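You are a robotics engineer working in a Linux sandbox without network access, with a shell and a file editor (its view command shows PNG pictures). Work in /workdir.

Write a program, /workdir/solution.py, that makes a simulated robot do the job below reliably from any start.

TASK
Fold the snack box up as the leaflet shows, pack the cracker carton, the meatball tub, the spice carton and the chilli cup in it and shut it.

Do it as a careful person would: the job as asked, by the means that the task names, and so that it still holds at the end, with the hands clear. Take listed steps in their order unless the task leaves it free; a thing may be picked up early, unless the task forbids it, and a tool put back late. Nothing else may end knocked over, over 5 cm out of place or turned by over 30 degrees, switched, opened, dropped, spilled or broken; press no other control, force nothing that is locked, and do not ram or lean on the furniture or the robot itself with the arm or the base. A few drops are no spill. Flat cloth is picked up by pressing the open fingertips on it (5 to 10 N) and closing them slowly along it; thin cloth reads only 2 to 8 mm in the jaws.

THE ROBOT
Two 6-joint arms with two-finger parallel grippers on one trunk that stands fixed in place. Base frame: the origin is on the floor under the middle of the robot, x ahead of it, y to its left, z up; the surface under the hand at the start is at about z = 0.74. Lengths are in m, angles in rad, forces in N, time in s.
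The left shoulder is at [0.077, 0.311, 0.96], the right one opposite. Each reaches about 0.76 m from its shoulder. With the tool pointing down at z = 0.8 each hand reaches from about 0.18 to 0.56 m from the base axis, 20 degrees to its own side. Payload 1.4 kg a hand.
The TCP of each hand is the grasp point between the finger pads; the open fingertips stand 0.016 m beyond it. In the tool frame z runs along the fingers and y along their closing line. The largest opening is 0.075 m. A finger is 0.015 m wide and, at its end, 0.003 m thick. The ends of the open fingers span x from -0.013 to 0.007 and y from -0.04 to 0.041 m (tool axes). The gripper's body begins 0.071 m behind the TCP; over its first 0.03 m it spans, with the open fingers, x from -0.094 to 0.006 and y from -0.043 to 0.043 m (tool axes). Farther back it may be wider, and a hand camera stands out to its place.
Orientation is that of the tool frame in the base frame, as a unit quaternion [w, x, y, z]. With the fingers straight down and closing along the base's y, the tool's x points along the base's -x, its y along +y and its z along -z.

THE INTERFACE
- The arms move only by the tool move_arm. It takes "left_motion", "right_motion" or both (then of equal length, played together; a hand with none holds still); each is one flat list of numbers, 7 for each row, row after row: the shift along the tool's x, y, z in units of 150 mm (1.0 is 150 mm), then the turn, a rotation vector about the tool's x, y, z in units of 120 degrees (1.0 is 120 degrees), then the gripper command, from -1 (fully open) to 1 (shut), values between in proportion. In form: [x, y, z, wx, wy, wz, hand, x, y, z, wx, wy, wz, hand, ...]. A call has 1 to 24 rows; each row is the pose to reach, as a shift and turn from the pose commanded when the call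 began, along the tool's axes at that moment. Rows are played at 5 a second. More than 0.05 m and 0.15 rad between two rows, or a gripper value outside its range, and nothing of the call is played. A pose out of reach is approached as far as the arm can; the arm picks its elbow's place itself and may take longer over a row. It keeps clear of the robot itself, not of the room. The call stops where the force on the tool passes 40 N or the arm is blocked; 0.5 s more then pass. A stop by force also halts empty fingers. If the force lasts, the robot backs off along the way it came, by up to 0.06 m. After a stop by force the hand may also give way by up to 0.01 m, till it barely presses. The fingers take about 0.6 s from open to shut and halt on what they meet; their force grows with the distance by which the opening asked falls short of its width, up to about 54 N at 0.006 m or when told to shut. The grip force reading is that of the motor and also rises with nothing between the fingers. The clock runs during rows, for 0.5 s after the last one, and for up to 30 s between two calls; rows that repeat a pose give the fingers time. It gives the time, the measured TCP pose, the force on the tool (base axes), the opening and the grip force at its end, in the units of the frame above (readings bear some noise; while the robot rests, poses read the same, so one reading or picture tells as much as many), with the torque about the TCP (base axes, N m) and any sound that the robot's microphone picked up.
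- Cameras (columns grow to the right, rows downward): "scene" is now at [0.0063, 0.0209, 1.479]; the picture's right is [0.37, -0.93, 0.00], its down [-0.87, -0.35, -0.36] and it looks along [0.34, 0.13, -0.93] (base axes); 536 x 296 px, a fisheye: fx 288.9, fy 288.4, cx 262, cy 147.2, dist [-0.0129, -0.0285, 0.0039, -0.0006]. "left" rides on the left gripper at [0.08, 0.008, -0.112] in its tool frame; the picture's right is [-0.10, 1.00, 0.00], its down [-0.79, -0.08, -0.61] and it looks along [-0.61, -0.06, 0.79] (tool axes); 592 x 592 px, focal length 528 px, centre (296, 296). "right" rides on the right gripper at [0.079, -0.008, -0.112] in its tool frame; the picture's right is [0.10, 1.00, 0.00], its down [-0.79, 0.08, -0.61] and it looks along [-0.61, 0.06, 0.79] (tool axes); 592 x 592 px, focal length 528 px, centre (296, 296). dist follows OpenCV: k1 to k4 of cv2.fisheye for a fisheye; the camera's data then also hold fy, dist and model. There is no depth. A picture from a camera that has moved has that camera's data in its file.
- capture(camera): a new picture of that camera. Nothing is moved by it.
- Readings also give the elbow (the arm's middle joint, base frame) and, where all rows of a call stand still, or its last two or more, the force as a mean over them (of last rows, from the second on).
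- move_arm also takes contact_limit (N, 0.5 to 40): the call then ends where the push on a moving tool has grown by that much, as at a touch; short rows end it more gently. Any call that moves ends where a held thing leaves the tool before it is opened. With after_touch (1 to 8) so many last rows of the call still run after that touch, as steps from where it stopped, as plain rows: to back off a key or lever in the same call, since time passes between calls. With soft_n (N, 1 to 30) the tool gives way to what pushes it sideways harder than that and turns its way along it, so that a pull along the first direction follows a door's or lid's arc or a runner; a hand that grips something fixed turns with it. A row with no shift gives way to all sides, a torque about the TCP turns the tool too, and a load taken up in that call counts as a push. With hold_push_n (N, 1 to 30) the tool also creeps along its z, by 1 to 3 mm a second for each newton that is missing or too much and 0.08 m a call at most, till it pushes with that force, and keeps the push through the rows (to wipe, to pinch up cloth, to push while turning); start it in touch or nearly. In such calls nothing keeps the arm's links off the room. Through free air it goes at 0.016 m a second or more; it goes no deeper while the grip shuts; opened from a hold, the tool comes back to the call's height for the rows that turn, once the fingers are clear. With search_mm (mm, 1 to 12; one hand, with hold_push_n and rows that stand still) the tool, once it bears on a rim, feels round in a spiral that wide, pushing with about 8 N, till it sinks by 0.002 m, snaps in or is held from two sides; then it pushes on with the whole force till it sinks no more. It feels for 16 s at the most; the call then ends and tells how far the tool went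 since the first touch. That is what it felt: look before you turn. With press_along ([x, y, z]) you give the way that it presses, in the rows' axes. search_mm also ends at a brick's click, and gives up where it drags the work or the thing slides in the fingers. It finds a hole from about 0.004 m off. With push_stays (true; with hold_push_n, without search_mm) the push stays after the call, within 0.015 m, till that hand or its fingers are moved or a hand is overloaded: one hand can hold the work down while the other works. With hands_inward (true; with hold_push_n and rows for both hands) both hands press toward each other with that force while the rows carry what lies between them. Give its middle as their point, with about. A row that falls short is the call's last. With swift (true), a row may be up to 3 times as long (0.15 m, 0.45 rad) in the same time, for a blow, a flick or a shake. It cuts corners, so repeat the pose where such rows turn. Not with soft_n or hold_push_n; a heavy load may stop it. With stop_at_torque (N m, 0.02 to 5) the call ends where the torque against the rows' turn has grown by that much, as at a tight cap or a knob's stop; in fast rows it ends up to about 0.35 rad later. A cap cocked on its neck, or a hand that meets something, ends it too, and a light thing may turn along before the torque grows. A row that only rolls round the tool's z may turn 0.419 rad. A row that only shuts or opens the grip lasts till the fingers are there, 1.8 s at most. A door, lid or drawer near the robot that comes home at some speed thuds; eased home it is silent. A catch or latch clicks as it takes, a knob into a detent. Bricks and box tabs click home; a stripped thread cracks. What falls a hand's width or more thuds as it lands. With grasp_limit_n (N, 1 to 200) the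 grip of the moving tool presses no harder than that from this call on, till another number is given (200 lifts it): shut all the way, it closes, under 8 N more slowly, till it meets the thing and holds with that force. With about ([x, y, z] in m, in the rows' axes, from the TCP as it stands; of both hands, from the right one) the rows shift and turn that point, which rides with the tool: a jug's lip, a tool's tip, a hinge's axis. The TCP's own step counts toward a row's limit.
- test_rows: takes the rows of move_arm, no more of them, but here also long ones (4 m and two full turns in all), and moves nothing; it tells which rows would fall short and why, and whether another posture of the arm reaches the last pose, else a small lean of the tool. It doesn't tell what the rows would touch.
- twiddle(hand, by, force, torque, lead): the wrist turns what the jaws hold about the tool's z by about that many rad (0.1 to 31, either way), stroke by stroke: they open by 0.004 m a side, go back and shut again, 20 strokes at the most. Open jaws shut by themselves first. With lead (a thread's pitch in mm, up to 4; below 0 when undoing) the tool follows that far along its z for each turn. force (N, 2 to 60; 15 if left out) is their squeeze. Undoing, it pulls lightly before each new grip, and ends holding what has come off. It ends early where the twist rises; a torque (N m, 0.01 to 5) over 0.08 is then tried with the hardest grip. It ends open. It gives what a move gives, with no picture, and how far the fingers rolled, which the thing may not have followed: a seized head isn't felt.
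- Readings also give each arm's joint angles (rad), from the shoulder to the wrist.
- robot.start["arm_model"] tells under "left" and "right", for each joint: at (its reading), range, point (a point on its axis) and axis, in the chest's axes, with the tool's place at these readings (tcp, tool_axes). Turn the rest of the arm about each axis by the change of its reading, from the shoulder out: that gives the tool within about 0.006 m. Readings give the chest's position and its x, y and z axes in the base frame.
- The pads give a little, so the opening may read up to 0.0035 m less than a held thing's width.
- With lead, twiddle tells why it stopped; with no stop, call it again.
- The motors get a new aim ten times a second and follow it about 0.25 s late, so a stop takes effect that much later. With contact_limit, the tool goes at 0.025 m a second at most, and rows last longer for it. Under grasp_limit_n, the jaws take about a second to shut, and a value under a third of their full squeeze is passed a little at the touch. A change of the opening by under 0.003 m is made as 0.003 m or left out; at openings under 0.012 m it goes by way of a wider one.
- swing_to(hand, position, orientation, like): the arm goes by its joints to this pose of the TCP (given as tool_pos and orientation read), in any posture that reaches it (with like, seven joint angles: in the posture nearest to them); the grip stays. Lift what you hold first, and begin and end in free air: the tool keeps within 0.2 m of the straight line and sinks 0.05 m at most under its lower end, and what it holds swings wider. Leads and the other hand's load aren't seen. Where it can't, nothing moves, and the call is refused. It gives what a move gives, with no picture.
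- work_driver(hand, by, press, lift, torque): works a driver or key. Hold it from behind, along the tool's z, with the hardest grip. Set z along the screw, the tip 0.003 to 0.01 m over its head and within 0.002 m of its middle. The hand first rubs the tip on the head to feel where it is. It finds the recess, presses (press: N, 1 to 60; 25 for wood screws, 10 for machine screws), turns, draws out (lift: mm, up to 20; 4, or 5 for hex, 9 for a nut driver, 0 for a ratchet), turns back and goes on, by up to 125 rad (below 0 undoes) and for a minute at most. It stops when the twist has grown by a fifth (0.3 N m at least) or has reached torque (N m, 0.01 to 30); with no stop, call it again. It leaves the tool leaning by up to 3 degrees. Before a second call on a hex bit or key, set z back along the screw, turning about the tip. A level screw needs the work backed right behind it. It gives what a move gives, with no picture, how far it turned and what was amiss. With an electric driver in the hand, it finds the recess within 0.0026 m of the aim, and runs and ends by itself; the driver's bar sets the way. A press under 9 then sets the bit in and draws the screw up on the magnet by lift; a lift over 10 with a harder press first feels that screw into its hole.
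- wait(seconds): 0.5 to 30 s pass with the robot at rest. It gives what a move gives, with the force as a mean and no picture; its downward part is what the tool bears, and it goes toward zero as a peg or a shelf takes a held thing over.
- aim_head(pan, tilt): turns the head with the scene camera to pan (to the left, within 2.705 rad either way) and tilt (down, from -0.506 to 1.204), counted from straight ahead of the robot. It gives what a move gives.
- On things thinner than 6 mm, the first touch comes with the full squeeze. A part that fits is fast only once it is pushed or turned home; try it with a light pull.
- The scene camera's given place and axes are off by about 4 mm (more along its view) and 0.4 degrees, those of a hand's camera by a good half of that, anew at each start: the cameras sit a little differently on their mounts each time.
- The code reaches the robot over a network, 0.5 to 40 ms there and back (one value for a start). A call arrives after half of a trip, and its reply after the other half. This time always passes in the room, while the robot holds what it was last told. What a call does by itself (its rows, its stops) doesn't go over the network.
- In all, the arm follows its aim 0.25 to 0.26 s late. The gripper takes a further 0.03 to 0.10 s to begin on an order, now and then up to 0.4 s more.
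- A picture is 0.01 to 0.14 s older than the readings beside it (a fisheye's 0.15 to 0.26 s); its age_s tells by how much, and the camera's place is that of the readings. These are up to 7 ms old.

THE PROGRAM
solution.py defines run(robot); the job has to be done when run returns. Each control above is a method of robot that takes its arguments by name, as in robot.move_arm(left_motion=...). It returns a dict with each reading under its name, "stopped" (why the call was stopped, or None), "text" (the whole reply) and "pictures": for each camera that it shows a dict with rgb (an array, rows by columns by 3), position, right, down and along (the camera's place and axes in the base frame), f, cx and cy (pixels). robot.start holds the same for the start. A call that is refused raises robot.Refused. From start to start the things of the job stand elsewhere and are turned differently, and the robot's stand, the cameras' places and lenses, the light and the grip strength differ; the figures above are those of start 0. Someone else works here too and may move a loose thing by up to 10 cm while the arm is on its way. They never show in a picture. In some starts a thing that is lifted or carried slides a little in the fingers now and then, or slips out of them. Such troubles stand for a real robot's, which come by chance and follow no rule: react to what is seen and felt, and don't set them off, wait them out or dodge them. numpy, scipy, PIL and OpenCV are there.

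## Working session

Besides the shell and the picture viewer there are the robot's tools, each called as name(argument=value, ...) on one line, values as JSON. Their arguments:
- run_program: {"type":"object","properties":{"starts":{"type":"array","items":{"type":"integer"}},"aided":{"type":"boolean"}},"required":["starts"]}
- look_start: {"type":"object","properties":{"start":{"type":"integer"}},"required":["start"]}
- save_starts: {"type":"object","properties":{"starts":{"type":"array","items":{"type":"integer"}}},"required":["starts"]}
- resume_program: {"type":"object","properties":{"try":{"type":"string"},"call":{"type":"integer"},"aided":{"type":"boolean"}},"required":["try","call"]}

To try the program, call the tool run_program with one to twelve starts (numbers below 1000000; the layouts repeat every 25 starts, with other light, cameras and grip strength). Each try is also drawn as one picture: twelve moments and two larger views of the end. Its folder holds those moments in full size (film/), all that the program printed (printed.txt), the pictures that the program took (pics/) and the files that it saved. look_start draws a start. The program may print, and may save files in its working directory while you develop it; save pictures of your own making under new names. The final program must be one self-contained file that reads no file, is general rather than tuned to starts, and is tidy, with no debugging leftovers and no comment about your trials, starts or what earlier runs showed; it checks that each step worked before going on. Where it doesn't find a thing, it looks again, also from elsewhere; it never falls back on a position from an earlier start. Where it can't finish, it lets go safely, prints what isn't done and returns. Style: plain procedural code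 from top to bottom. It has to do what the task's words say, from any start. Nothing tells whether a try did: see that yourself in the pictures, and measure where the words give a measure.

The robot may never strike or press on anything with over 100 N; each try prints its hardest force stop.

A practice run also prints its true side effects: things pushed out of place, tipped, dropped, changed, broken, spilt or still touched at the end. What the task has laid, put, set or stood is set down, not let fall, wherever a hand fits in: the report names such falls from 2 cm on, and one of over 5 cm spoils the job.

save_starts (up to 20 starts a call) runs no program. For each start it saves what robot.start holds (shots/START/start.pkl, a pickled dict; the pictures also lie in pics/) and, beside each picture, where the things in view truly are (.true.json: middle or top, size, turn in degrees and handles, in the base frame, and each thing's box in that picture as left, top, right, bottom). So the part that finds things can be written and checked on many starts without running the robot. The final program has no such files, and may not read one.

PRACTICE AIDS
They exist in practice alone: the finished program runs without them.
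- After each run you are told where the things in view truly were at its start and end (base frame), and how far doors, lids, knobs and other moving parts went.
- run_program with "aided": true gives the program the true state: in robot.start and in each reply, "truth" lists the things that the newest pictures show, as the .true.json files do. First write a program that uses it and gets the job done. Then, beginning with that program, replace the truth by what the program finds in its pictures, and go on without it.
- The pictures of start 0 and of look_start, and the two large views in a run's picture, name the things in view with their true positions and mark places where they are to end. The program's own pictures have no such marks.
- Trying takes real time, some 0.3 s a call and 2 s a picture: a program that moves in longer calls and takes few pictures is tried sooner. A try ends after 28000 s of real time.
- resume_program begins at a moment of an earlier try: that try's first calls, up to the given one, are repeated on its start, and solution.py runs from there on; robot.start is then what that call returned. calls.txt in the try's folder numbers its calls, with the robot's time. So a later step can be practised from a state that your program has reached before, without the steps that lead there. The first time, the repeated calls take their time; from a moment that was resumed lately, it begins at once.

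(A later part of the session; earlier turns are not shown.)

```bash
cd /workdir && cmp solution.py tmp/sol_131.py && wc -l solution.py && head -40 solution.py
```

```text
2345 solution.py
"""Fold the snack box as its leaflet shows, pack the four goods in it and shut it.

Lengths are in mm, angles in degrees (joint angles in rad), forces in N.
The box frame has its origin under the middle of the box's base, y toward the front wall and z up.
"""
import re

import cv2
import numpy as np
from scipy.ndimage import binary_fill_holes
from scipy.spatial import KDTree
from scipy.spatial.transform import Rotation

HANDS = ("left", "right")
OTHER = {"left": "right", "right": "left"}

# All that is known so far, filled in as the job goes on:
#   robot, reply, clicks        the robot, its last readings and how many clicks it has heard
#   aim, sent, sense, lag       for each arm: where it is to be, its command, which way each joint last went and its drag
#   errors, mount, lens         for each camera: how far it and its arm are off, its seat on the hand and its lens
#   box, angles, seen           the box's place (x, y, yaw), its creases' angles and the edges that the head saw of it
#   edge, board, things, goods  the table's edge, the board's outline, points to keep clear of and the goods' places
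#   calibrated, looks, stage, seated, home   how far the work has got
S = {}


class Trouble(Exception):
    """A step that could not be done."""


# ------------------------------------------------------------------ frames

X, Y, Z = np.eye(3)


def vec(*values):
    return np.array(values, float)


def unit(v):
```

run_program(starts=[63,64,65,66,67,68,69,70,71,72,73,74])

```text
start 63: the program ran to its end; ended at 1910 s after 901 calls; force stops 0; side effects: none; picture: runs/131_start63/film.png
truly, at the start (base frame, m): snack box middle [0.393, -0.144, 0.741], turned -154.0 degrees; cracker carton middle [0.358, 0.18, 0.761], turned 125.0 degrees; snack box inside top [0.393, -0.145, 0.743], turned -154.0 degrees; meatball tub middle [0.56, 0.249, 0.762], turned 125.0 degrees; spice carton middle [0.454, 0.174, 0.76], turned 125.0 degrees; chilli cup middle [0.464, 0.273, 0.761], turned 125.0 degrees; snack box front wall middle [0.346, -0.049, 0.741], turned to -0.0 degrees (shut 90.0, open 0.0); snack box wall top middle [0.333, -0.024, 0.741], turned to -0.0 degrees (shut 90.0, open 0.0); snack box inner wall middle [0.321, 0.001, 0.741], turned to 0.0 degrees (shut 90.0, open 0.0); snack box right front ear middle [0.241, -0.099, 0.741], turned to -0.0 degrees (shut 90.0, open 0.0); snack box right side middle [0.288, -0.195, 0.741], turned to 0.0 degrees (shut 90.0, open 0.0); snack box left front ear middle [0.449, 0.004, 0.741], turned to -0.0 degrees (shut 90.0, open 0.0); snack box left side middle [0.497, -0.093, 0.741], turned to 0.0 degrees (shut 90.0, open 0.0); snack box back wall middle [0.439, -0.239, 0.741], turned to -0.0 degrees (shut 90.0, open 0.0); snack box right back ear middle [0.335, -0.29, 0.741], turned to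 0.0 degrees (shut 90.0, open 0.0); snack box left back ear middle [0.543, -0.188, 0.741], turned to 0.0 degrees (shut 90.0, open 0.0)
truly, at the end (base frame, m): snack box middle [0.373, -0.156, 0.741], turned -176.0 degrees; cracker carton middle [0.337, -0.193, 0.755], turned 94.0 degrees; snack box inside top [0.373, -0.158, 0.743], turned -176.0 degrees; meatball tub middle [0.413, -0.193, 0.756], turned 61.0 degrees; spice carton middle [0.412, -0.131, 0.754], turned 94.0 degrees; chilli cup middle [0.334, -0.126, 0.755], turned 75.0 degrees; goods board middle [0.458, 0.22, 0.746], turned 125.0 degrees; snack box right back ear middle [0.315, -0.239, 0.766], turned to 89.5 degrees (shut 90.0, open 0.0)
truly, parts that move: snack box front wall turns from 90 (shut) to 0 (open) degrees: -0 at the start, -1.4 to 90.9 on the way, 89.4 at the end; snack box wall top turns from 90 (shut) to 0 (open) degrees: -0 at the start, -0.1 to 96.8 on the way, 87 at the end; snack box inner wall turns from 90 (shut) to 0 (open) degrees: 0 at the start, 0 to 106.3 on the way, 92.2 at the end; snack box right front ear turns from 90 (shut) to 0 (open) degrees: -0 at the start, -15.9 to 105.5 on the way, 89.6 at the end; snack box right side turns from 90 (shut) to 0 (open) degrees: 0 at the start, 0 to 144.3 on the way, 89.7 at the end; snack box left front ear turns from 90 (shut) to 0 (open) degrees: -0 at the start, -9.9 to 115.7 on the way, 89.6 at the end; snack box left side turns from 90 (shut) to 0 (open) degrees: 0 at the start, -0.1 to 141.7 on the way, 89.7 at the end; snack box back wall turns from 90 (shut) to 0 (open) degrees: -0 at the start, -2.8 to 90.6 on the way, 87.6 at the end
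The box is folded, packed and shut.

start 64: the program ran to its end; ended at 2051 s after 952 calls; force stops 0; side effects: none; picture: runs/131_start64/film.png
truly, at the start (base frame, m): snack box middle [0.461, -0.065, 0.742], turned -166.0 degrees; cracker carton middle [0.386, 0.268, 0.761], turned 76.0 degrees; snack box inside top [0.461, -0.066, 0.743], turned -166.0 degrees; meatball tub middle [0.57, 0.159, 0.763], turned 76.0 degrees; spice carton middle [0.444, 0.191, 0.761], turned 76.0 degrees; chilli cup middle [0.526, 0.247, 0.761], turned 76.0 degrees; snack box right side middle [0.348, -0.092, 0.742], turned to -0.0 degrees (shut 90.0, open 0.0); snack box right front ear middle [0.322, 0.012, 0.742], turned to -0.0 degrees (shut 90.0, open 0.0); snack box right back ear middle [0.373, -0.195, 0.742], turned to 0.0 degrees (shut 90.0, open 0.0); snack box front wall middle [0.435, 0.039, 0.742], turned to -0.0 degrees (shut 90.0, open 0.0); snack box wall top middle [0.429, 0.066, 0.742], turned to -0.0 degrees (shut 90.0, open 0.0); snack box back wall middle [0.486, -0.168, 0.742], turned to 0.0 degrees (shut 90.0, open 0.0); snack box inner wall middle [0.422, 0.092, 0.742], turned to -0.0 degrees (shut 90.0, open 0.0); snack box right lid wing middle [0.408, -0.294, 0.742], turned to -0.0 degrees (shut 90.0, open 0.0); goods board middle [0.482, 0.217, 0.746], turned 76.0 degrees; snack box left side middle [0.573, -0.037, 0.742], turned to 0.0 degrees (shut 90.0, open 0.0)
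truly, at the end (base frame, m): snack box middle [0.383, -0.165, 0.741], turned -175.0 degrees; cracker carton middle [0.35, -0.205, 0.755], turned -85.0 degrees; snack box inside top [0.383, -0.167, 0.743], turned -175.0 degrees; meatball tub middle [0.427, -0.205, 0.756], turned 33.0 degrees; spice carton middle [0.424, -0.14, 0.754], turned -85.0 degrees; chilli cup middle [0.344, -0.141, 0.755], turned -2.0 degrees; goods board middle [0.482, 0.217, 0.746], turned 76.0 degrees; snack box right back ear middle [0.326, -0.249, 0.766], turned to 89.5 degrees (shut 90.0, open 0.0)
truly, parts that move: snack box right side turns from 90 (shut) to 0 (open) degrees: -0 at the start, -0 to 142.3 on the way, 89.7 at the end; snack box right front ear turns from 90 (shut) to 0 (open) degrees: -0 at the start, -11.4 to 115.3 on the way, 89.6 at the end; snack box right back ear turns from 90 (shut) to 0 (open) degrees: 0 at the start, -11.5 to 172 on the way, 89.5 at the end; snack box front wall turns from 90 (shut) to 0 (open) degrees: -0 at the start, -1.5 to 91.3 on the way, 89.4 at the end; snack box wall top turns from 90 (shut) to 0 (open) degrees: -0 at the start, -0.1 to 97 on the way, 86.3 at the end; snack box back wall turns from 90 (shut) to 0 (open) degrees: 0 at the start, -1.8 to 90.5 on the way, 87.6 at the end; snack box inner wall turns from 90 (shut) to 0 (open) degrees: -0 at the start, -0 to 109.1 on the way, 92.9 at the end; snack box right lid wing turns from 90 (shut) to 0 (open) degrees: -0 at the start, -1.1 to 172 on the way, 90.1 at the end
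The box is folded, packed and shut.

start 65: the program ran to its end; ended at 1839 s after 883 calls; force stops 0; side effects: none; picture: runs/131_start65/film.png
truly, at the start (base frame, m): snack box middle [0.413, -0.307, 0.741], turned 157.0 degrees; cracker carton middle [0.474, -0.013, 0.761], turned -169.0 degrees; snack box inside top [0.412, -0.308, 0.743], turned 157.0 degrees; meatball tub middle [0.495, 0.199, 0.762], turned -169.0 degrees; spice carton middle [0.519, 0.072, 0.76], turned -169.0 degrees; chilli cup middle [0.433, 0.122, 0.761], turned -169.0 degrees; snack box right side middle [0.306, -0.262, 0.741], turned to 0.0 degrees (shut 90.0, open 0.0); snack box right front ear middle [0.348, -0.163, 0.741], turned to -0.0 degrees (shut 90.0, open 0.0); snack box front wall middle [0.454, -0.209, 0.741], turned to -0.0 degrees (shut 90.0, open 0.0); snack box right back ear middle [0.265, -0.359, 0.741], turned to 0.0 degrees (shut 90.0, open 0.0); snack box back wall middle [0.372, -0.405, 0.741], turned to -0.0 degrees (shut 90.0, open 0.0); snack box wall top middle [0.465, -0.183, 0.741], turned to -0.0 degrees (shut 90.0, open 0.0); snack box inner wall middle [0.476, -0.158, 0.741], turned to 0.0 degrees (shut 90.0, open 0.0); snack box left side middle [0.52, -0.352, 0.741], turned to 0.0 degrees (shut 90.0, open 0.0); snack box left front ear middle [0.562, -0.253, 0.741], turned to -0.0 degrees (shut 90.0, open 0.0); snack box left back ear middle [0.479, -0.449, 0.741], turned to 0.0 degrees (shut 90.0, open 0.0)
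truly, at the end (base frame, m): snack box middle [0.375, -0.159, 0.741], turned -174.0 degrees; cracker carton middle [0.34, -0.202, 0.755], turned 95.0 degrees; snack box inside top [0.375, -0.161, 0.743], turned -174.0 degrees; meatball tub middle [0.415, -0.197, 0.756], turned 126.0 degrees; spice carton middle [0.412, -0.132, 0.754], turned 96.0 degrees; chilli cup middle [0.335, -0.138, 0.755], turned 144.0 degrees; snack box right back ear middle [0.318, -0.243, 0.766], turned to 89.5 degrees (shut 90.0, open 0.0)
truly, parts that move: snack box right side turns from 90 (shut) to 0 (open) degrees: 0 at the start, 0 to 142.3 on the way, 89.7 at the end; snack box right front ear turns from 90 (shut) to 0 (open) degrees: -0 at the start, -11.7 to 114.8 on the way, 89.6 at the end; snack box front wall turns from 90 (shut) to 0 (open) degrees: -0 at the start, -0 to 90.6 on the way, 89.4 at the end; snack box right back ear turns from 90 (shut) to 0 (open) degrees: 0 at the start, -11.9 to 172 on the way, 89.5 at the end; snack box back wall turns from 90 (shut) to 0 (open) degrees: -0 at the start, -2.3 to 90.5 on the way, 87.6 at the end; snack box wall top turns from 90 (shut) to 0 (open) degrees: -0 at the start, -0.1 to 97.2 on the way, 88.6 at the end; snack box inner wall turns from 90 (shut) to 0 (open) degrees: 0 at the start, 0 to 108.5 on the way, 90.6 at the end; snack box left side turns from 90 (shut) to 0 (open) degrees: 0 at the start, 0 to 143.3 on the way, 89.7 at the end
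The box is folded, packed and shut.

start 66: the program ran to its end; ended at 1922 s after 912 calls; force stops 0; side effects: none; picture: runs/131_start66/film.png
truly, at the start (base frame, m): snack box middle [0.37, -0.137, 0.741], turned 173.0 degrees; cracker carton middle [0.556, 0.17, 0.761], turned -83.0 degrees; snack box inside top [0.369, -0.139, 0.743], turned 173.0 degrees; meatball tub middle [0.346, 0.206, 0.762], turned -83.0 degrees; spice carton middle [0.475, 0.221, 0.76], turned -83.0 degrees; chilli cup middle [0.419, 0.139, 0.761], turned -83.0 degrees; snack box right side middle [0.254, -0.124, 0.741], turned to -0.0 degrees (shut 90.0, open 0.0); snack box front wall middle [0.382, -0.032, 0.741], turned to -0.0 degrees (shut 90.0, open 0.0); snack box right front ear middle [0.267, -0.017, 0.741], turned to -0.0 degrees (shut 90.0, open 0.0); snack box wall top middle [0.385, -0.004, 0.741], turned to -0.0 degrees (shut 90.0, open 0.0); snack box inner wall middle [0.388, 0.023, 0.741], turned to -0.0 degrees (shut 90.0, open 0.0); snack box back wall middle [0.358, -0.243, 0.741], turned to -0.0 degrees (shut 90.0, open 0.0); snack box right back ear middle [0.242, -0.229, 0.741], turned to 0.0 degrees (shut 90.0, open 0.0); snack box left side middle [0.485, -0.15, 0.741], turned to 0.0 degrees (shut 90.0, open 0.0); snack box left front ear middle [0.497, -0.044, 0.741], turned to -0.0 degrees (shut 90.0, open 0.0); goods board middle [0.449, 0.183, 0.746], turned -83.0 degrees
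truly, at the end (base frame, m): snack box middle [0.368, -0.158, 0.741], turned -175.0 degrees; cracker carton middle [0.331, -0.194, 0.755], turned -85.0 degrees; snack box inside top [0.368, -0.16, 0.743], turned -175.0 degrees; meatball tub middle [0.409, -0.193, 0.756], turned -130.0 degrees; spice carton middle [0.406, -0.13, 0.754], turned -175.0 degrees; chilli cup middle [0.329, -0.133, 0.755], turned -130.0 degrees; snack box right back ear middle [0.311, -0.242, 0.766], turned to 89.5 degrees (shut 90.0, open 0.0); goods board middle [0.449, 0.183, 0.746], turned -83.0 degrees
truly, parts that move: snack box right side turns from 90 (shut) to 0 (open) degrees: -0 at the start, -0 to 141.8 on the way, 89.7 at the end; snack box front wall turns from 90 (shut) to 0 (open) degrees: -0 at the start, -1.4 to 91.1 on the way, 89.5 at the end; snack box right front ear turns from 90 (shut) to 0 (open) degrees: -0 at the start, -10.3 to 107.6 on the way, 89.6 at the end; snack box wall top turns from 90 (shut) to 0 (open) degrees: -0 at the start, -0.1 to 97 on the way, 83.4 at the end; snack box inner wall turns from 90 (shut) to 0 (open) degrees: -0 at the start, -0 to 105.6 on the way, 95.7 at the end; snack box back wall turns from 90 (shut) to 0 (open) degrees: -0 at the start, -2.1 to 90.5 on the way, 87.6 at the end; snack box right back ear turns from 90 (shut) to 0 (open) degrees: 0 at the start, -10.4 to 172 on the way, 89.5 at the end; snack box left side turns from 90 (shut) to 0 (open) degrees: 0 at the start, 0 to 142.7 on the way, 89.7 at the end
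The box is folded, packed and shut.

start 67: the program ran to its end; ended at 1999 s after 950 calls; force stops 1, the hardest at 40 N; side effects: none; picture: runs/131_start67/film.png
truly, at the start (base frame, m): snack box middle [0.393, -0.135, 0.741], turned 160.0 degrees; cracker carton middle [0.394, 0.13, 0.761], turned 150.0 degrees; snack box inside top [0.392, -0.137, 0.743], turned 160.0 degrees; meatball tub middle [0.547, 0.278, 0.762], turned 150.0 degrees; spice carton middle [0.483, 0.165, 0.76], turned 150.0 degrees; chilli cup middle [0.45, 0.259, 0.761], turned 150.0 degrees; snack box right side middle [0.284, -0.095, 0.741], turned to -0.0 degrees (shut 90.0, open 0.0); snack box right back ear middle [0.248, -0.194, 0.741], turned to 0.0 degrees (shut 90.0, open 0.0); snack box right front ear middle [0.321, 0.006, 0.741], turned to -0.0 degrees (shut 90.0, open 0.0); snack box front wall middle [0.429, -0.035, 0.741], turned to -0.0 degrees (shut 90.0, open 0.0); snack box back wall middle [0.356, -0.235, 0.741], turned to -0.0 degrees (shut 90.0, open 0.0); snack box wall top middle [0.439, -0.009, 0.741], turned to -0.0 degrees (shut 90.0, open 0.0); snack box inner wall middle [0.448, 0.017, 0.741], turned to -0.0 degrees (shut 90.0, open 0.0); snack box left side middle [0.502, -0.175, 0.741], turned to 0.0 degrees (shut 90.0, open 0.0); snack box right lid wing middle [0.221, -0.296, 0.741], turned to 0.0 degrees (shut 90.0, open 0.0); snack box left back ear middle [0.465, -0.274, 0.741], turned to 0.0 degrees (shut 90.0, open 0.0)
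truly, at the end (base frame, m): snack box middle [0.376, -0.155, 0.741], turned -175.0 degrees; cracker carton middle [0.342, -0.191, 0.755], turned 96.0 degrees; snack box inside top [0.376, -0.157, 0.743], turned -175.0 degrees; meatball tub middle [0.417, -0.189, 0.756], turned 73.0 degrees; spice carton middle [0.414, -0.129, 0.754], turned 6.0 degrees; chilli cup middle [0.335, -0.129, 0.755], turned 137.0 degrees; goods board middle [0.467, 0.209, 0.746], turned 150.0 degrees; snack box right back ear middle [0.32, -0.239, 0.766], turned to 89.5 degrees (shut 90.0, open 0.0)
truly, parts that move: snack box right side turns from 90 (shut) to 0 (open) degrees: -0 at the start, -0 to 142.1 on the way, 89.7 at the end; snack box right back ear turns from 90 (shut) to 0 (open) degrees: 0 at the start, -11.1 to 172 on the way, 89.5 at the end; snack box right front ear turns from 90 (shut) to 0 (open) degrees: -0 at the start, -10.9 to 115.5 on the way, 89.6 at the end; snack box front wall turns from 90 (shut) to 0 (open) degrees: -0 at the start, -1.6 to 91.9 on the way, 89.4 at the end; snack box back wall turns from 90 (shut) to 0 (open) degrees: -0 at the start, -1.7 to 90.5 on the way, 87.6 at the end; snack box wall top turns from 90 (shut) to 0 (open) degrees: -0 at the start, -0.2 to 97 on the way, 89.5 at the end; snack box inner wall turns from 90 (shut) to 0 (open) degrees: -0 at the start, -0 to 104.7 on the way, 89.7 at the end; snack box left side turns from 90 (shut) to 0 (open) degrees: 0 at the start, -0.3 to 143.2 on the way, 91.2 at the end
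Trying again: the right arm stopped: stopped in row 3 (right hand): the force on the tool passed its limit at 40 N (the readings are from after the stop); the commanded pose is now the measured one
Trying again: the left arm stopped: stopped in row 6 (left hand): the held thing left the tool; the commanded pose is now the measured one
The box is folded, packed and shut.

start 68: the program ran to its end; ended at 1887 s after 912 calls; force stops 0; side effects: none; picture: runs/131_start68/film.png
truly, at the start (base frame, m): snack box middle [0.496, -0.228, 0.741], turned 167.0 degrees; cracker carton middle [0.488, 0.103, 0.761], turned 96.0 degrees; snack box inside top [0.495, -0.23, 0.743], turned 167.0 degrees; meatball tub middle [0.698, 0.064, 0.762], turned 96.0 degrees; spice carton middle [0.569, 0.051, 0.76], turned 96.0 degrees; chilli cup middle [0.626, 0.133, 0.761], turned 96.0 degrees; snack box right side middle [0.382, -0.203, 0.741], turned to 0.0 degrees (shut 90.0, open 0.0); snack box right back ear middle [0.36, -0.307, 0.741], turned to 0.0 degrees (shut 90.0, open 0.0); snack box right front ear middle [0.406, -0.098, 0.741], turned to -0.0 degrees (shut 90.0, open 0.0); snack box back wall middle [0.473, -0.332, 0.741], turned to -0.0 degrees (shut 90.0, open 0.0); snack box front wall middle [0.519, -0.125, 0.741], turned to -0.0 degrees (shut 90.0, open 0.0); snack box wall top middle [0.525, -0.098, 0.741], turned to -0.0 degrees (shut 90.0, open 0.0); snack box right lid wing middle [0.347, -0.411, 0.741], turned to 0.0 degrees (shut 90.0, open 0.0); snack box inner wall middle [0.531, -0.071, 0.741], turned to 0.0 degrees (shut 90.0, open 0.0); snack box lid middle [0.451, -0.431, 0.741], turned to 0.0 degrees (shut 90.0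, open 0.0); snack box left side middle [0.609, -0.254, 0.741], turned to 0.0 degrees (shut 90.0, open 0.0)
truly, at the end (base frame, m): snack box middle [0.371, -0.153, 0.741], turned -176.0 degrees; cracker carton middle [0.336, -0.191, 0.755], turned 94.0 degrees; snack box inside top [0.371, -0.155, 0.743], turned -176.0 degrees; meatball tub middle [0.412, -0.189, 0.756], turned 75.0 degrees; spice carton middle [0.41, -0.123, 0.754], turned 5.0 degrees; chilli cup middle [0.331, -0.125, 0.755], turned 49.0 degrees; snack box right back ear middle [0.313, -0.236, 0.766], turned to 89.5 degrees (shut 90.0, open 0.0)
truly, parts that move: snack box right side turns from 90 (shut) to 0 (open) degrees: 0 at the start, 0 to 143.5 on the way, 89.7 at the end; snack box right back ear turns from 90 (shut) to 0 (open) degrees: 0 at the start, -14.2 to 172 on the way, 89.5 at the end; snack box right front ear turns from 90 (shut) to 0 (open) degrees: -0 at the start, -14 to 114.8 on the way, 89.6 at the end; snack box back wall turns from 90 (shut) to 0 (open) degrees: -0 at the start, -2.7 to 90.5 on the way, 87.6 at the end; snack box front wall turns from 90 (shut) to 0 (open) degrees: -0 at the start, -2.1 to 90.6 on the way, 89.4 at the end; snack box wall top turns from 90 (shut) to 0 (open) degrees: -0 at the start, -0.6 to 96.9 on the way, 85.8 at the end; snack box right lid wing turns from 90 (shut) to 0 (open) degrees: 0 at the start, -1.9 to 172 on the way, 89.7 at the end; snack box inner wall turns from 90 (shut) to 0 (open) degrees: 0 at the start, -0.4 to 108.6 on the way, 93.4 at the end
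The box is folded, packed and shut.

start 69: the program ran to its end; ended at 1963 s after 940 calls; force stops 1, the hardest at 40 N; side effects: none; picture: runs/131_start69/film.png
truly, at the start (base frame, m): snack box middle [0.282, -0.237, 0.741], turned 164.0 degrees; cracker carton middle [0.384, 0.095, 0.761], turned 100.0 degrees; snack box inside top [0.282, -0.238, 0.743], turned 164.0 degrees; meatball tub middle [0.596, 0.07, 0.762], turned 100.0 degrees; spice carton middle [0.468, 0.048, 0.76], turned 100.0 degrees; chilli cup middle [0.52, 0.133, 0.761], turned 100.0 degrees; snack box front wall middle [0.311, -0.134, 0.741], turned to -0.0 degrees (shut 90.0, open 0.0); snack box wall top middle [0.318, -0.107, 0.741], turned to -0.0 degrees (shut 90.0, open 0.0); snack box inner wall middle [0.326, -0.081, 0.741], turned to -0.0 degrees (shut 90.0, open 0.0); snack box right front ear middle [0.199, -0.102, 0.741], turned to -0.0 degrees (shut 90.0, open 0.0); snack box left front ear middle [0.423, -0.164, 0.741], turned to -0.0 degrees (shut 90.0, open 0.0); snack box right side middle [0.17, -0.205, 0.741], turned to -0.0 degrees (shut 90.0, open 0.0); snack box left side middle [0.394, -0.268, 0.741], turned to 0.0 degrees (shut 90.0, open 0.0); goods board middle [0.492, 0.088, 0.746], turned 100.0 degrees; snack box back wall middle [0.254, -0.339, 0.741], turned to -0.0 degrees (shut 90.0, open 0.0); snack box left back ear middle [0.366, -0.37, 0.741], turned to 0.0 degrees (shut 90.0, open 0.0)
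truly, at the end (base frame, m): snack box middle [0.371, -0.161, 0.741], turned -174.0 degrees; cracker carton middle [0.333, -0.199, 0.755], turned 99.0 degrees; snack box inside top [0.371, -0.163, 0.743], turned -174.0 degrees; meatball tub middle [0.412, -0.199, 0.756], turned 53.0 degrees; spice carton middle [0.409, -0.138, 0.754], turned 6.0 degrees; chilli cup middle [0.328, -0.136, 0.755], turned 53.0 degrees; snack box right back ear middle [0.315, -0.245, 0.766], turned to 89.5 degrees (shut 90.0, open 0.0)
truly, parts that move: snack box front wall turns from 90 (shut) to 0 (open) degrees: -0 at the start, -0.4 to 90.8 on the way, 89.4 at the end; snack box wall top turns from 90 (shut) to 0 (open) degrees: -0 at the start, -0.1 to 97.9 on the way, 84.8 at the end; snack box inner wall turns from 90 (shut) to 0 (open) degrees: -0 at the start, -0 to 106.5 on the way, 94.4 at the end; snack box right front ear turns from 90 (shut) to 0 (open) degrees: -0 at the start, -13.5 to 115.4 on the way, 89.6 at the end; snack box left front ear turns from 90 (shut) to 0 (open) degrees: -0 at the start, -10.5 to 116.2 on the way, 89.6 at the end; snack box right side turns from 90 (shut) to 0 (open) degrees: -0 at the start, -0 to 143.4 on the way, 90.5 at the end; snack box left side turns from 90 (shut) to 0 (open) degrees: 0 at the start, 0 to 142.1 on the way, 89.7 at the end; snack box back wall turns from 90 (shut) to 0 (open) degrees: -0 at the start, -2.2 to 90.5 on the way, 87.6 at the end
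Trying again: the right arm stopped: stopped in row 4 (right hand): the force on the tool passed its limit at 40 N (the readings are from after the stop); the commanded pose is now the measured one
The box is folded, packed and shut.

start 70: the program ran to its end; ended at 1874 s after 894 calls; force stops 0; side effects: none; picture: runs/131_start70/film.png
truly, at the start (base frame, m): snack box middle [0.371, -0.254, 0.741], turned -177.0 degrees; cracker carton middle [0.391, 0.023, 0.761], turned 166.0 degrees; snack box inside top [0.371, -0.256, 0.743], turned -177.0 degrees; meatball tub middle [0.5, 0.207, 0.762], turned 166.0 degrees; spice carton middle [0.468, 0.081, 0.76], turned 166.0 degrees; chilli cup middle [0.411, 0.163, 0.761], turned 166.0 degrees; snack box front wall middle [0.365, -0.148, 0.741], turned to -0.0 degrees (shut 90.0, open 0.0); snack box wall top middle [0.363, -0.12, 0.741], turned to -0.0 degrees (shut 90.0, open 0.0); snack box right front ear middle [0.249, -0.153, 0.741], turned to -0.0 degrees (shut 90.0, open 0.0); snack box right side middle [0.255, -0.26, 0.741], turned to -0.0 degrees (shut 90.0, open 0.0); snack box inner wall middle [0.362, -0.093, 0.741], turned to 0.0 degrees (shut 90.0, open 0.0); snack box left front ear middle [0.481, -0.14, 0.741], turned to -0.0 degrees (shut 90.0, open 0.0); snack box left side middle [0.487, -0.248, 0.741], turned to 0.0 degrees (shut 90.0, open 0.0); snack box back wall middle [0.376, -0.36, 0.741], turned to -0.0 degrees (shut 90.0, open 0.0); snack box right back ear middle [0.26, -0.366, 0.741], turned to 0.0 degrees (shut 90.0, open 0.0); snack box left back ear middle [0.492, -0.353, 0.741], turned to 0.0 degrees (shut 90.0, open 0.0)
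truly, at the end (base frame, m): snack box middle [0.366, -0.155, 0.741], turned -177.0 degrees; cracker carton middle [0.327, -0.189, 0.755], turned 93.0 degrees; snack box inside top [0.366, -0.156, 0.743], turned -177.0 degrees; meatball tub middle [0.405, -0.188, 0.756], turned 101.0 degrees; spice carton middle [0.405, -0.125, 0.754], turned 93.0 degrees; chilli cup middle [0.326, -0.127, 0.755], turned 117.0 degrees; snack box right back ear middle [0.306, -0.236, 0.766], turned to 89.7 degrees (shut 90.0, open 0.0)
truly, parts that move: snack box front wall turns from 90 (shut) to 0 (open) degrees: -0 at the start, -1 to 90.6 on the way, 89.5 at the end; snack box wall top turns from 90 (shut) to 0 (open) degrees: -0 at the start, -0.1 to 97.2 on the way, 82.9 at the end; snack box right front ear turns from 90 (shut) to 0 (open) degrees: -0 at the start, -13.9 to 114.4 on the way, 89.6 at the end; snack box right side turns from 90 (shut) to 0 (open) degrees: -0 at the start, -0 to 143.4 on the way, 89.7 at the end; snack box inner wall turns from 90 (shut) to 0 (open) degrees: 0 at the start, 0 to 107.6 on the way, 96.2 at the end; snack box left front ear turns from 90 (shut) to 0 (open) degrees: -0 at the start, -11.1 to 115.7 on the way, 89.6 at the end; snack box left side turns from 90 (shut) to 0 (open) degrees: 0 at the start, -0.1 to 142.3 on the way, 89.7 at the end; snack box back wall turns from 90 (shut) to 0 (open) degrees: -0 at the start, -2.3 to 90.5 on the way, 87.6 at the end
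The box is folded, packed and shut.

start 71: the program ran to its end; ended at 1991 s after 953 calls; force stops 0; side effects: none; picture: runs/131_start71/film.png
truly, at the start (base frame, m): snack box middle [0.438, -0.221, 0.741], turned 169.0 degrees; cracker carton middle [0.441, 0.056, 0.761], turned -162.0 degrees; meatball tub middle [0.434, 0.27, 0.762], turned -162.0 degrees; spice carton middle [0.475, 0.146, 0.76], turned -162.0 degrees; chilli cup middle [0.383, 0.185, 0.761], turned -162.0 degrees; snack box right front ear middle [0.346, -0.093, 0.741], turned to -0.0 degrees (shut 90.0, open 0.0); snack box right side middle [0.325, -0.198, 0.741], turned to -0.0 degrees (shut 90.0, open 0.0); snack box front wall middle [0.459, -0.117, 0.741], turned to -0.0 degrees (shut 90.0, open 0.0); snack box wall top middle [0.465, -0.09, 0.741], turned to -0.0 degrees (shut 90.0, open 0.0); snack box inner wall middle [0.47, -0.063, 0.741], turned to 0.0 degrees (shut 90.0, open 0.0); snack box right back ear middle [0.304, -0.302, 0.741], turned to 0.0 degrees (shut 90.0, open 0.0); snack box back wall middle [0.417, -0.325, 0.741], turned to -0.0 degrees (shut 90.0, open 0.0); goods board middle [0.432, 0.164, 0.746], turned -162.0 degrees; snack box right lid wing middle [0.293, -0.407, 0.741], turned to 0.0 degrees (shut 90.0, open 0.0); snack box left front ear middle [0.573, -0.139, 0.741], turned to -0.0 degrees (shut 90.0, open 0.0); snack box left side middle [0.552, -0.244, 0.741], turned to 0.0 degrees (shut 90.0, open 0.0)
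truly, at the end (base frame, m): snack box middle [0.37, -0.162, 0.741], turned -176.0 degrees; cracker carton middle [0.333, -0.2, 0.755], turned 94.0 degrees; snack box inside top [0.37, -0.164, 0.743], turned -176.0 degrees; meatball tub middle [0.408, -0.197, 0.756], turned 144.0 degrees; spice carton middle [0.41, -0.137, 0.754], turned 95.0 degrees; chilli cup middle [0.33, -0.129, 0.755], turned 136.0 degrees; snack box right back ear middle [0.311, -0.245, 0.766], turned to 89.5 degrees (shut 90.0, open 0.0); goods board middle [0.432, 0.164, 0.746], turned -162.0 degrees
truly, parts that move: snack box right front ear turns from 90 (shut) to 0 (open) degrees: -0 at the start, -11.8 to 115.1 on the way, 89.6 at the end; snack box right side turns from 90 (shut) to 0 (open) degrees: -0 at the start, -0 to 142.5 on the way, 89.7 at the end; snack box front wall turns from 90 (shut) to 0 (open) degrees: -0 at the start, -2 to 91 on the way, 89.4 at the end; snack box wall top turns from 90 (shut) to 0 (open) degrees: -0 at the start, -0.4 to 97.3 on the way, 86.7 at the end; snack box inner wall turns from 90 (shut) to 0 (open) degrees: 0 at the start, -0.1 to 106.1 on the way, 92.4 at the end; snack box right back ear turns from 90 (shut) to 0 (open) degrees: 0 at the start, -12 to 172 on the way, 89.5 at the end; snack box back wall turns from 90 (shut) to 0 (open) degrees: -0 at the start, -1.9 to 90.6 on the way, 87.6 at the end; snack box right lid wing turns from 90 (shut) to 0 (open) degrees: 0 at the start, -0.8 to 172 on the way, 93.7 at the end
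Trying again: the fingertips did not catch the back ear
The box is folded, packed and shut.

start 72: the program ran to its end; ended at 1894 s after 905 calls; force stops 0; side effects: none; picture: runs/131_start72/film.png
truly, at the start (base frame, m): snack box middle [0.485, -0.117, 0.741], turned 167.0 degrees; cracker carton middle [0.507, 0.205, 0.761], turned 142.0 degrees; snack box inside top [0.485, -0.118, 0.743], turned 167.0 degrees; meatball tub middle [0.681, 0.329, 0.762], turned 142.0 degrees; spice carton middle [0.6, 0.227, 0.76], turned 142.0 degrees; chilli cup middle [0.582, 0.325, 0.761], turned 142.0 degrees; snack box right side middle [0.372, -0.091, 0.741], turned to 0.0 degrees (shut 90.0, open 0.0); snack box right back ear middle [0.349, -0.194, 0.741], turned to 0.0 degrees (shut 90.0, open 0.0); snack box right front ear middle [0.396, 0.014, 0.741], turned to -0.0 degrees (shut 90.0, open 0.0); snack box back wall middle [0.462, -0.22, 0.741], turned to -0.0 degrees (shut 90.0, open 0.0); snack box front wall middle [0.509, -0.013, 0.741], turned to -0.0 degrees (shut 90.0, open 0.0); snack box right lid wing middle [0.335, -0.298, 0.741], turned to 0.0 degrees (shut 90.0, open 0.0); snack box wall top middle [0.515, 0.014, 0.741], turned to -0.0 degrees (shut 90.0, open 0.0); snack box inner wall middle [0.522, 0.041, 0.741], turned to -0.0 degrees (shut 90.0, open 0.0); snack box lid middle [0.439, -0.319, 0.741], turned to 0.0 degrees (shut 90.0, open 0.0); snack box left side middle [0.599, -0.143, 0.741], turned to 0.0 degrees (shut 90.0, open 0.0)
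truly, at the end (base frame, m): snack box middle [0.366, -0.161, 0.741], turned -176.0 degrees; cracker carton middle [0.33, -0.197, 0.755], turned 4.0 degrees; snack box inside top [0.367, -0.163, 0.743], turned -176.0 degrees; meatball tub middle [0.412, -0.195, 0.756], turned 95.0 degrees; spice carton middle [0.412, -0.134, 0.754], turned 13.0 degrees; chilli cup middle [0.334, -0.14, 0.755], turned 77.0 degrees; snack box right back ear middle [0.308, -0.244, 0.766], turned to 89.5 degrees (shut 90.0, open 0.0)
truly, parts that move: snack box right side turns from 90 (shut) to 0 (open) degrees: 0 at the start, 0 to 142.2 on the way, 89.7 at the end; snack box right back ear turns from 90 (shut) to 0 (open) degrees: 0 at the start, -11.5 to 172 on the way, 89.5 at the end; snack box right front ear turns from 90 (shut) to 0 (open) degrees: -0 at the start, -11.3 to 115 on the way, 89.6 at the end; snack box back wall turns from 90 (shut) to 0 (open) degrees: -0 at the start, -2.3 to 90.6 on the way, 87.6 at the end; snack box front wall turns from 90 (shut) to 0 (open) degrees: -0 at the start, -0.8 to 90.9 on the way, 89.4 at the end; snack box right lid wing turns from 90 (shut) to 0 (open) degrees: 0 at the start, -0.7 to 172 on the way, 92.8 at the end; snack box wall top turns from 90 (shut) to 0 (open) degrees: -0 at the start, -0.1 to 97.1 on the way, 85.2 at the end; snack box inner wall turns from 90 (shut) to 0 (open) degrees: -0 at the start, -0 to 106.1 on the way, 94 at the end
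The box is folded, packed and shut.

start 73: the program ran to its end; ended at 1854 s after 885 calls; force stops 0; side effects: none; picture: runs/131_start73/film.png
truly, at the start (base frame, m): snack box middle [0.412, -0.288, 0.741], turned 179.0 degrees; cracker carton middle [0.489, 0.187, 0.761], turned 2.0 degrees; snack box inside top [0.412, -0.289, 0.743], turned 179.0 degrees; meatball tub middle [0.436, -0.02, 0.762], turned 2.0 degrees; spice carton middle [0.432, 0.11, 0.76], turned 2.0 degrees; chilli cup middle [0.509, 0.048, 0.761], turned 2.0 degrees; snack box right front ear middle [0.299, -0.177, 0.741], turned to -0.0 degrees (shut 90.0, open 0.0); snack box wall top middle [0.415, -0.154, 0.741], turned to -0.0 degrees (shut 90.0, open 0.0); snack box inner wall middle [0.416, -0.126, 0.741], turned to 0.0 degrees (shut 90.0, open 0.0); snack box front wall middle [0.415, -0.182, 0.741], turned to -0.0 degrees (shut 90.0, open 0.0); snack box right side middle [0.296, -0.285, 0.741], turned to 0.0 degrees (shut 90.0, open 0.0); goods board middle [0.468, 0.081, 0.746], turned 2.0 degrees; snack box left front ear middle [0.531, -0.183, 0.741], turned to -0.0 degrees (shut 90.0, open 0.0); snack box right back ear middle [0.293, -0.391, 0.741], turned to 0.0 degrees (shut 90.0, open 0.0); snack box left side middle [0.528, -0.291, 0.741], turned to 0.0 degrees (shut 90.0, open 0.0); snack box back wall middle [0.409, -0.394, 0.741], turned to -0.0 degrees (shut 90.0, open 0.0)
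truly, at the end (base frame, m): snack box middle [0.374, -0.169, 0.741], turned -176.0 degrees; cracker carton middle [0.337, -0.206, 0.755], turned -85.0 degrees; snack box inside top [0.374, -0.171, 0.743], turned -176.0 degrees; meatball tub middle [0.415, -0.201, 0.756], turned -34.0 degrees; spice carton middle [0.414, -0.142, 0.754], turned 8.0 degrees; chilli cup middle [0.334, -0.142, 0.755], turned -31.0 degrees; snack box right back ear middle [0.316, -0.253, 0.766], turned to 89.5 degrees (shut 90.0, open 0.0); snack box back wall middle [0.38, -0.252, 0.766], turned to 87.6 degrees (shut 90.0, open 0.0)
truly, parts that move: snack box right front ear turns from 90 (shut) to 0 (open) degrees: -0 at the start, -11.8 to 115.4 on the way, 89.6 at the end; snack box wall top turns from 90 (shut) to 0 (open) degrees: -0 at the start, -0.1 to 97.5 on the way, 84.9 at the end; snack box inner wall turns from 90 (shut) to 0 (open) degrees: 0 at the start, 0 to 108.6 on the way, 94.3 at the end; snack box front wall turns from 90 (shut) to 0 (open) degrees: -0 at the start, -0.2 to 90.6 on the way, 89.4 at the end; snack box right side turns from 90 (shut) to 0 (open) degrees: 0 at the start, 0 to 142.4 on the way, 89.7 at the end; snack box left front ear turns from 90 (shut) to 0 (open) degrees: -0 at the start, -13.6 to 116 on the way, 89.6 at the end; snack box right back ear turns from 90 (shut) to 0 (open) degrees: 0 at the start, -11.9 to 172 on the way, 89.5 at the end; snack box left side turns from 90 (shut) to 0 (open) degrees: 0 at the start, -0.1 to 143.6 on the way, 89.7 at the end
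The box is folded, packed and shut.

start 74: the program ran to its end; ended at 2035 s after 955 calls; force stops 0; side effects: none; picture: runs/131_start74/film.png
truly, at the start (base frame, m): snack box middle [0.42, -0.139, 0.741], turned -168.0 degrees; cracker carton middle [0.324, 0.212, 0.761], turned 93.0 degrees; snack box inside top [0.421, -0.141, 0.743], turned -168.0 degrees; meatball tub middle [0.531, 0.161, 0.762], turned 93.0 degrees; spice carton middle [0.402, 0.155, 0.76], turned 93.0 degrees; chilli cup middle [0.463, 0.233, 0.761], turned 93.0 degrees; snack box right side middle [0.307, -0.164, 0.741], turned to 0.0 degrees (shut 90.0, open 0.0); goods board middle [0.43, 0.192, 0.746], turned 93.0 degrees; snack box right front ear middle [0.284, -0.059, 0.741], turned to -0.0 degrees (shut 90.0, open 0.0); snack box front wall middle [0.398, -0.035, 0.741], turned to -0.0 degrees (shut 90.0, open 0.0); snack box right back ear middle [0.329, -0.267, 0.741], turned to 0.0 degrees (shut 90.0, open 0.0); snack box wall top middle [0.392, -0.008, 0.741], turned to -0.0 degrees (shut 90.0, open 0.0); snack box inner wall middle [0.386, 0.019, 0.741], turned to 0.0 degrees (shut 90.0, open 0.0); snack box back wall middle [0.443, -0.243, 0.741], turned to -0.0 degrees (shut 90.0, open 0.0); snack box left side middle [0.534, -0.115, 0.741], turned to 0.0 degrees (shut 90.0, open 0.0); snack box left front ear middle [0.511, -0.01, 0.741], turned to -0.0 degrees (shut 90.0, open 0.0)
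truly, at the end (base frame, m): snack box middle [0.37, -0.154, 0.741], turned -176.0 degrees; cracker carton middle [0.332, -0.188, 0.755], turned 94.0 degrees; snack box inside top [0.37, -0.156, 0.743], turned -176.0 degrees; meatball tub middle [0.408, -0.187, 0.756], turned 44.0 degrees; spice carton middle [0.408, -0.127, 0.754], turned 4.0 degrees; chilli cup middle [0.329, -0.127, 0.755], turned 30.0 degrees; goods board middle [0.43, 0.192, 0.746], turned 93.0 degrees; snack box right back ear middle [0.311, -0.237, 0.766], turned to 89.5 degrees (shut 90.0, open 0.0)
truly, parts that move: snack box right side turns from 90 (shut) to 0 (open) degrees: 0 at the start, 0 to 137.2 on the way, 89.7 at the end; snack box right front ear turns from 90 (shut) to 0 (open) degrees: -0 at the start, -5 to 109.5 on the way, 89.6 at the end; snack box front wall turns from 90 (shut) to 0 (open) degrees: -0 at the start, -1.3 to 90.6 on the way, 89.4 at the end; snack box right back ear turns from 90 (shut) to 0 (open) degrees: 0 at the start, -5.2 to 172 on the way, 89.5 at the end; snack box wall top turns from 90 (shut) to 0 (open) degrees: -0 at the start, -0.1 to 97.9 on the way, 84.1 at the end; snack box inner wall turns from 90 (shut) to 0 (open) degrees: 0 at the start, 0 to 109.4 on the way, 95 at the end; snack box back wall turns from 90 (shut) to 0 (open) degrees: -0 at the start, -1.8 to 90.5 on the way, 87.6 at the end; snack box left side turns from 90 (shut) to 0 (open) degrees: 0 at the start, -0.1 to 143 on the way, 89.7 at the end
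The box is folded, packed and shut.
```

View /workdir/runs/131_start67/film.png

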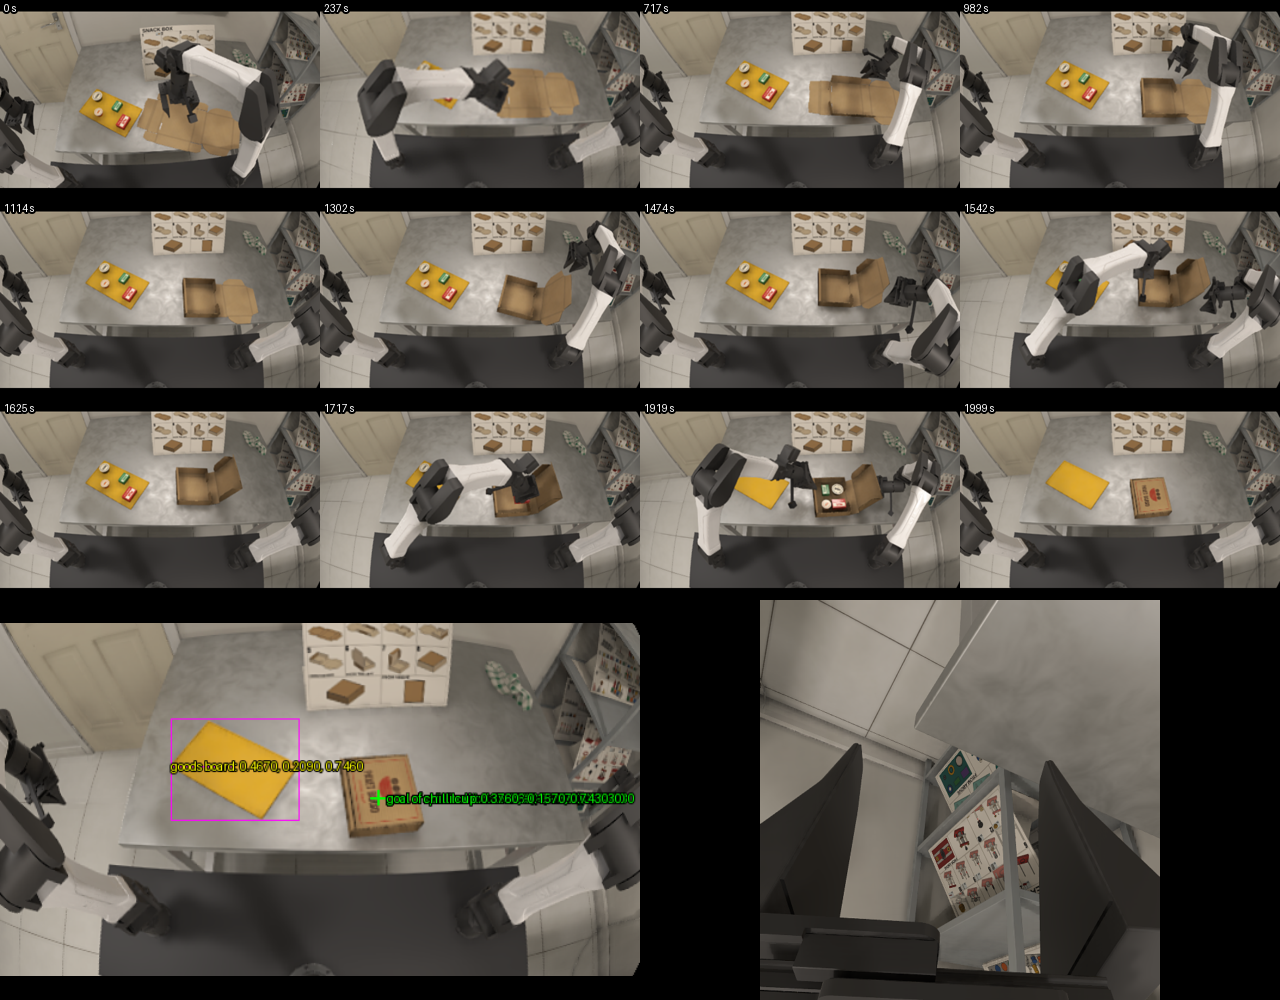

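```bash
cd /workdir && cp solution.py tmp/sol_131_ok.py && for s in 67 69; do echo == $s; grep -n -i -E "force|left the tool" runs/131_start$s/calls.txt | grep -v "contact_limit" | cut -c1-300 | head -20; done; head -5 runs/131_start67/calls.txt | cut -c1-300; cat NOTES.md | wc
```

```text
== 67
== 69
1 0.8 s swing_to
2 1.5 s swing_to
3 3.5 s move_arm
4 7.6 s move_arm
5 8.8 s aim_head
     62    1601    9571
```

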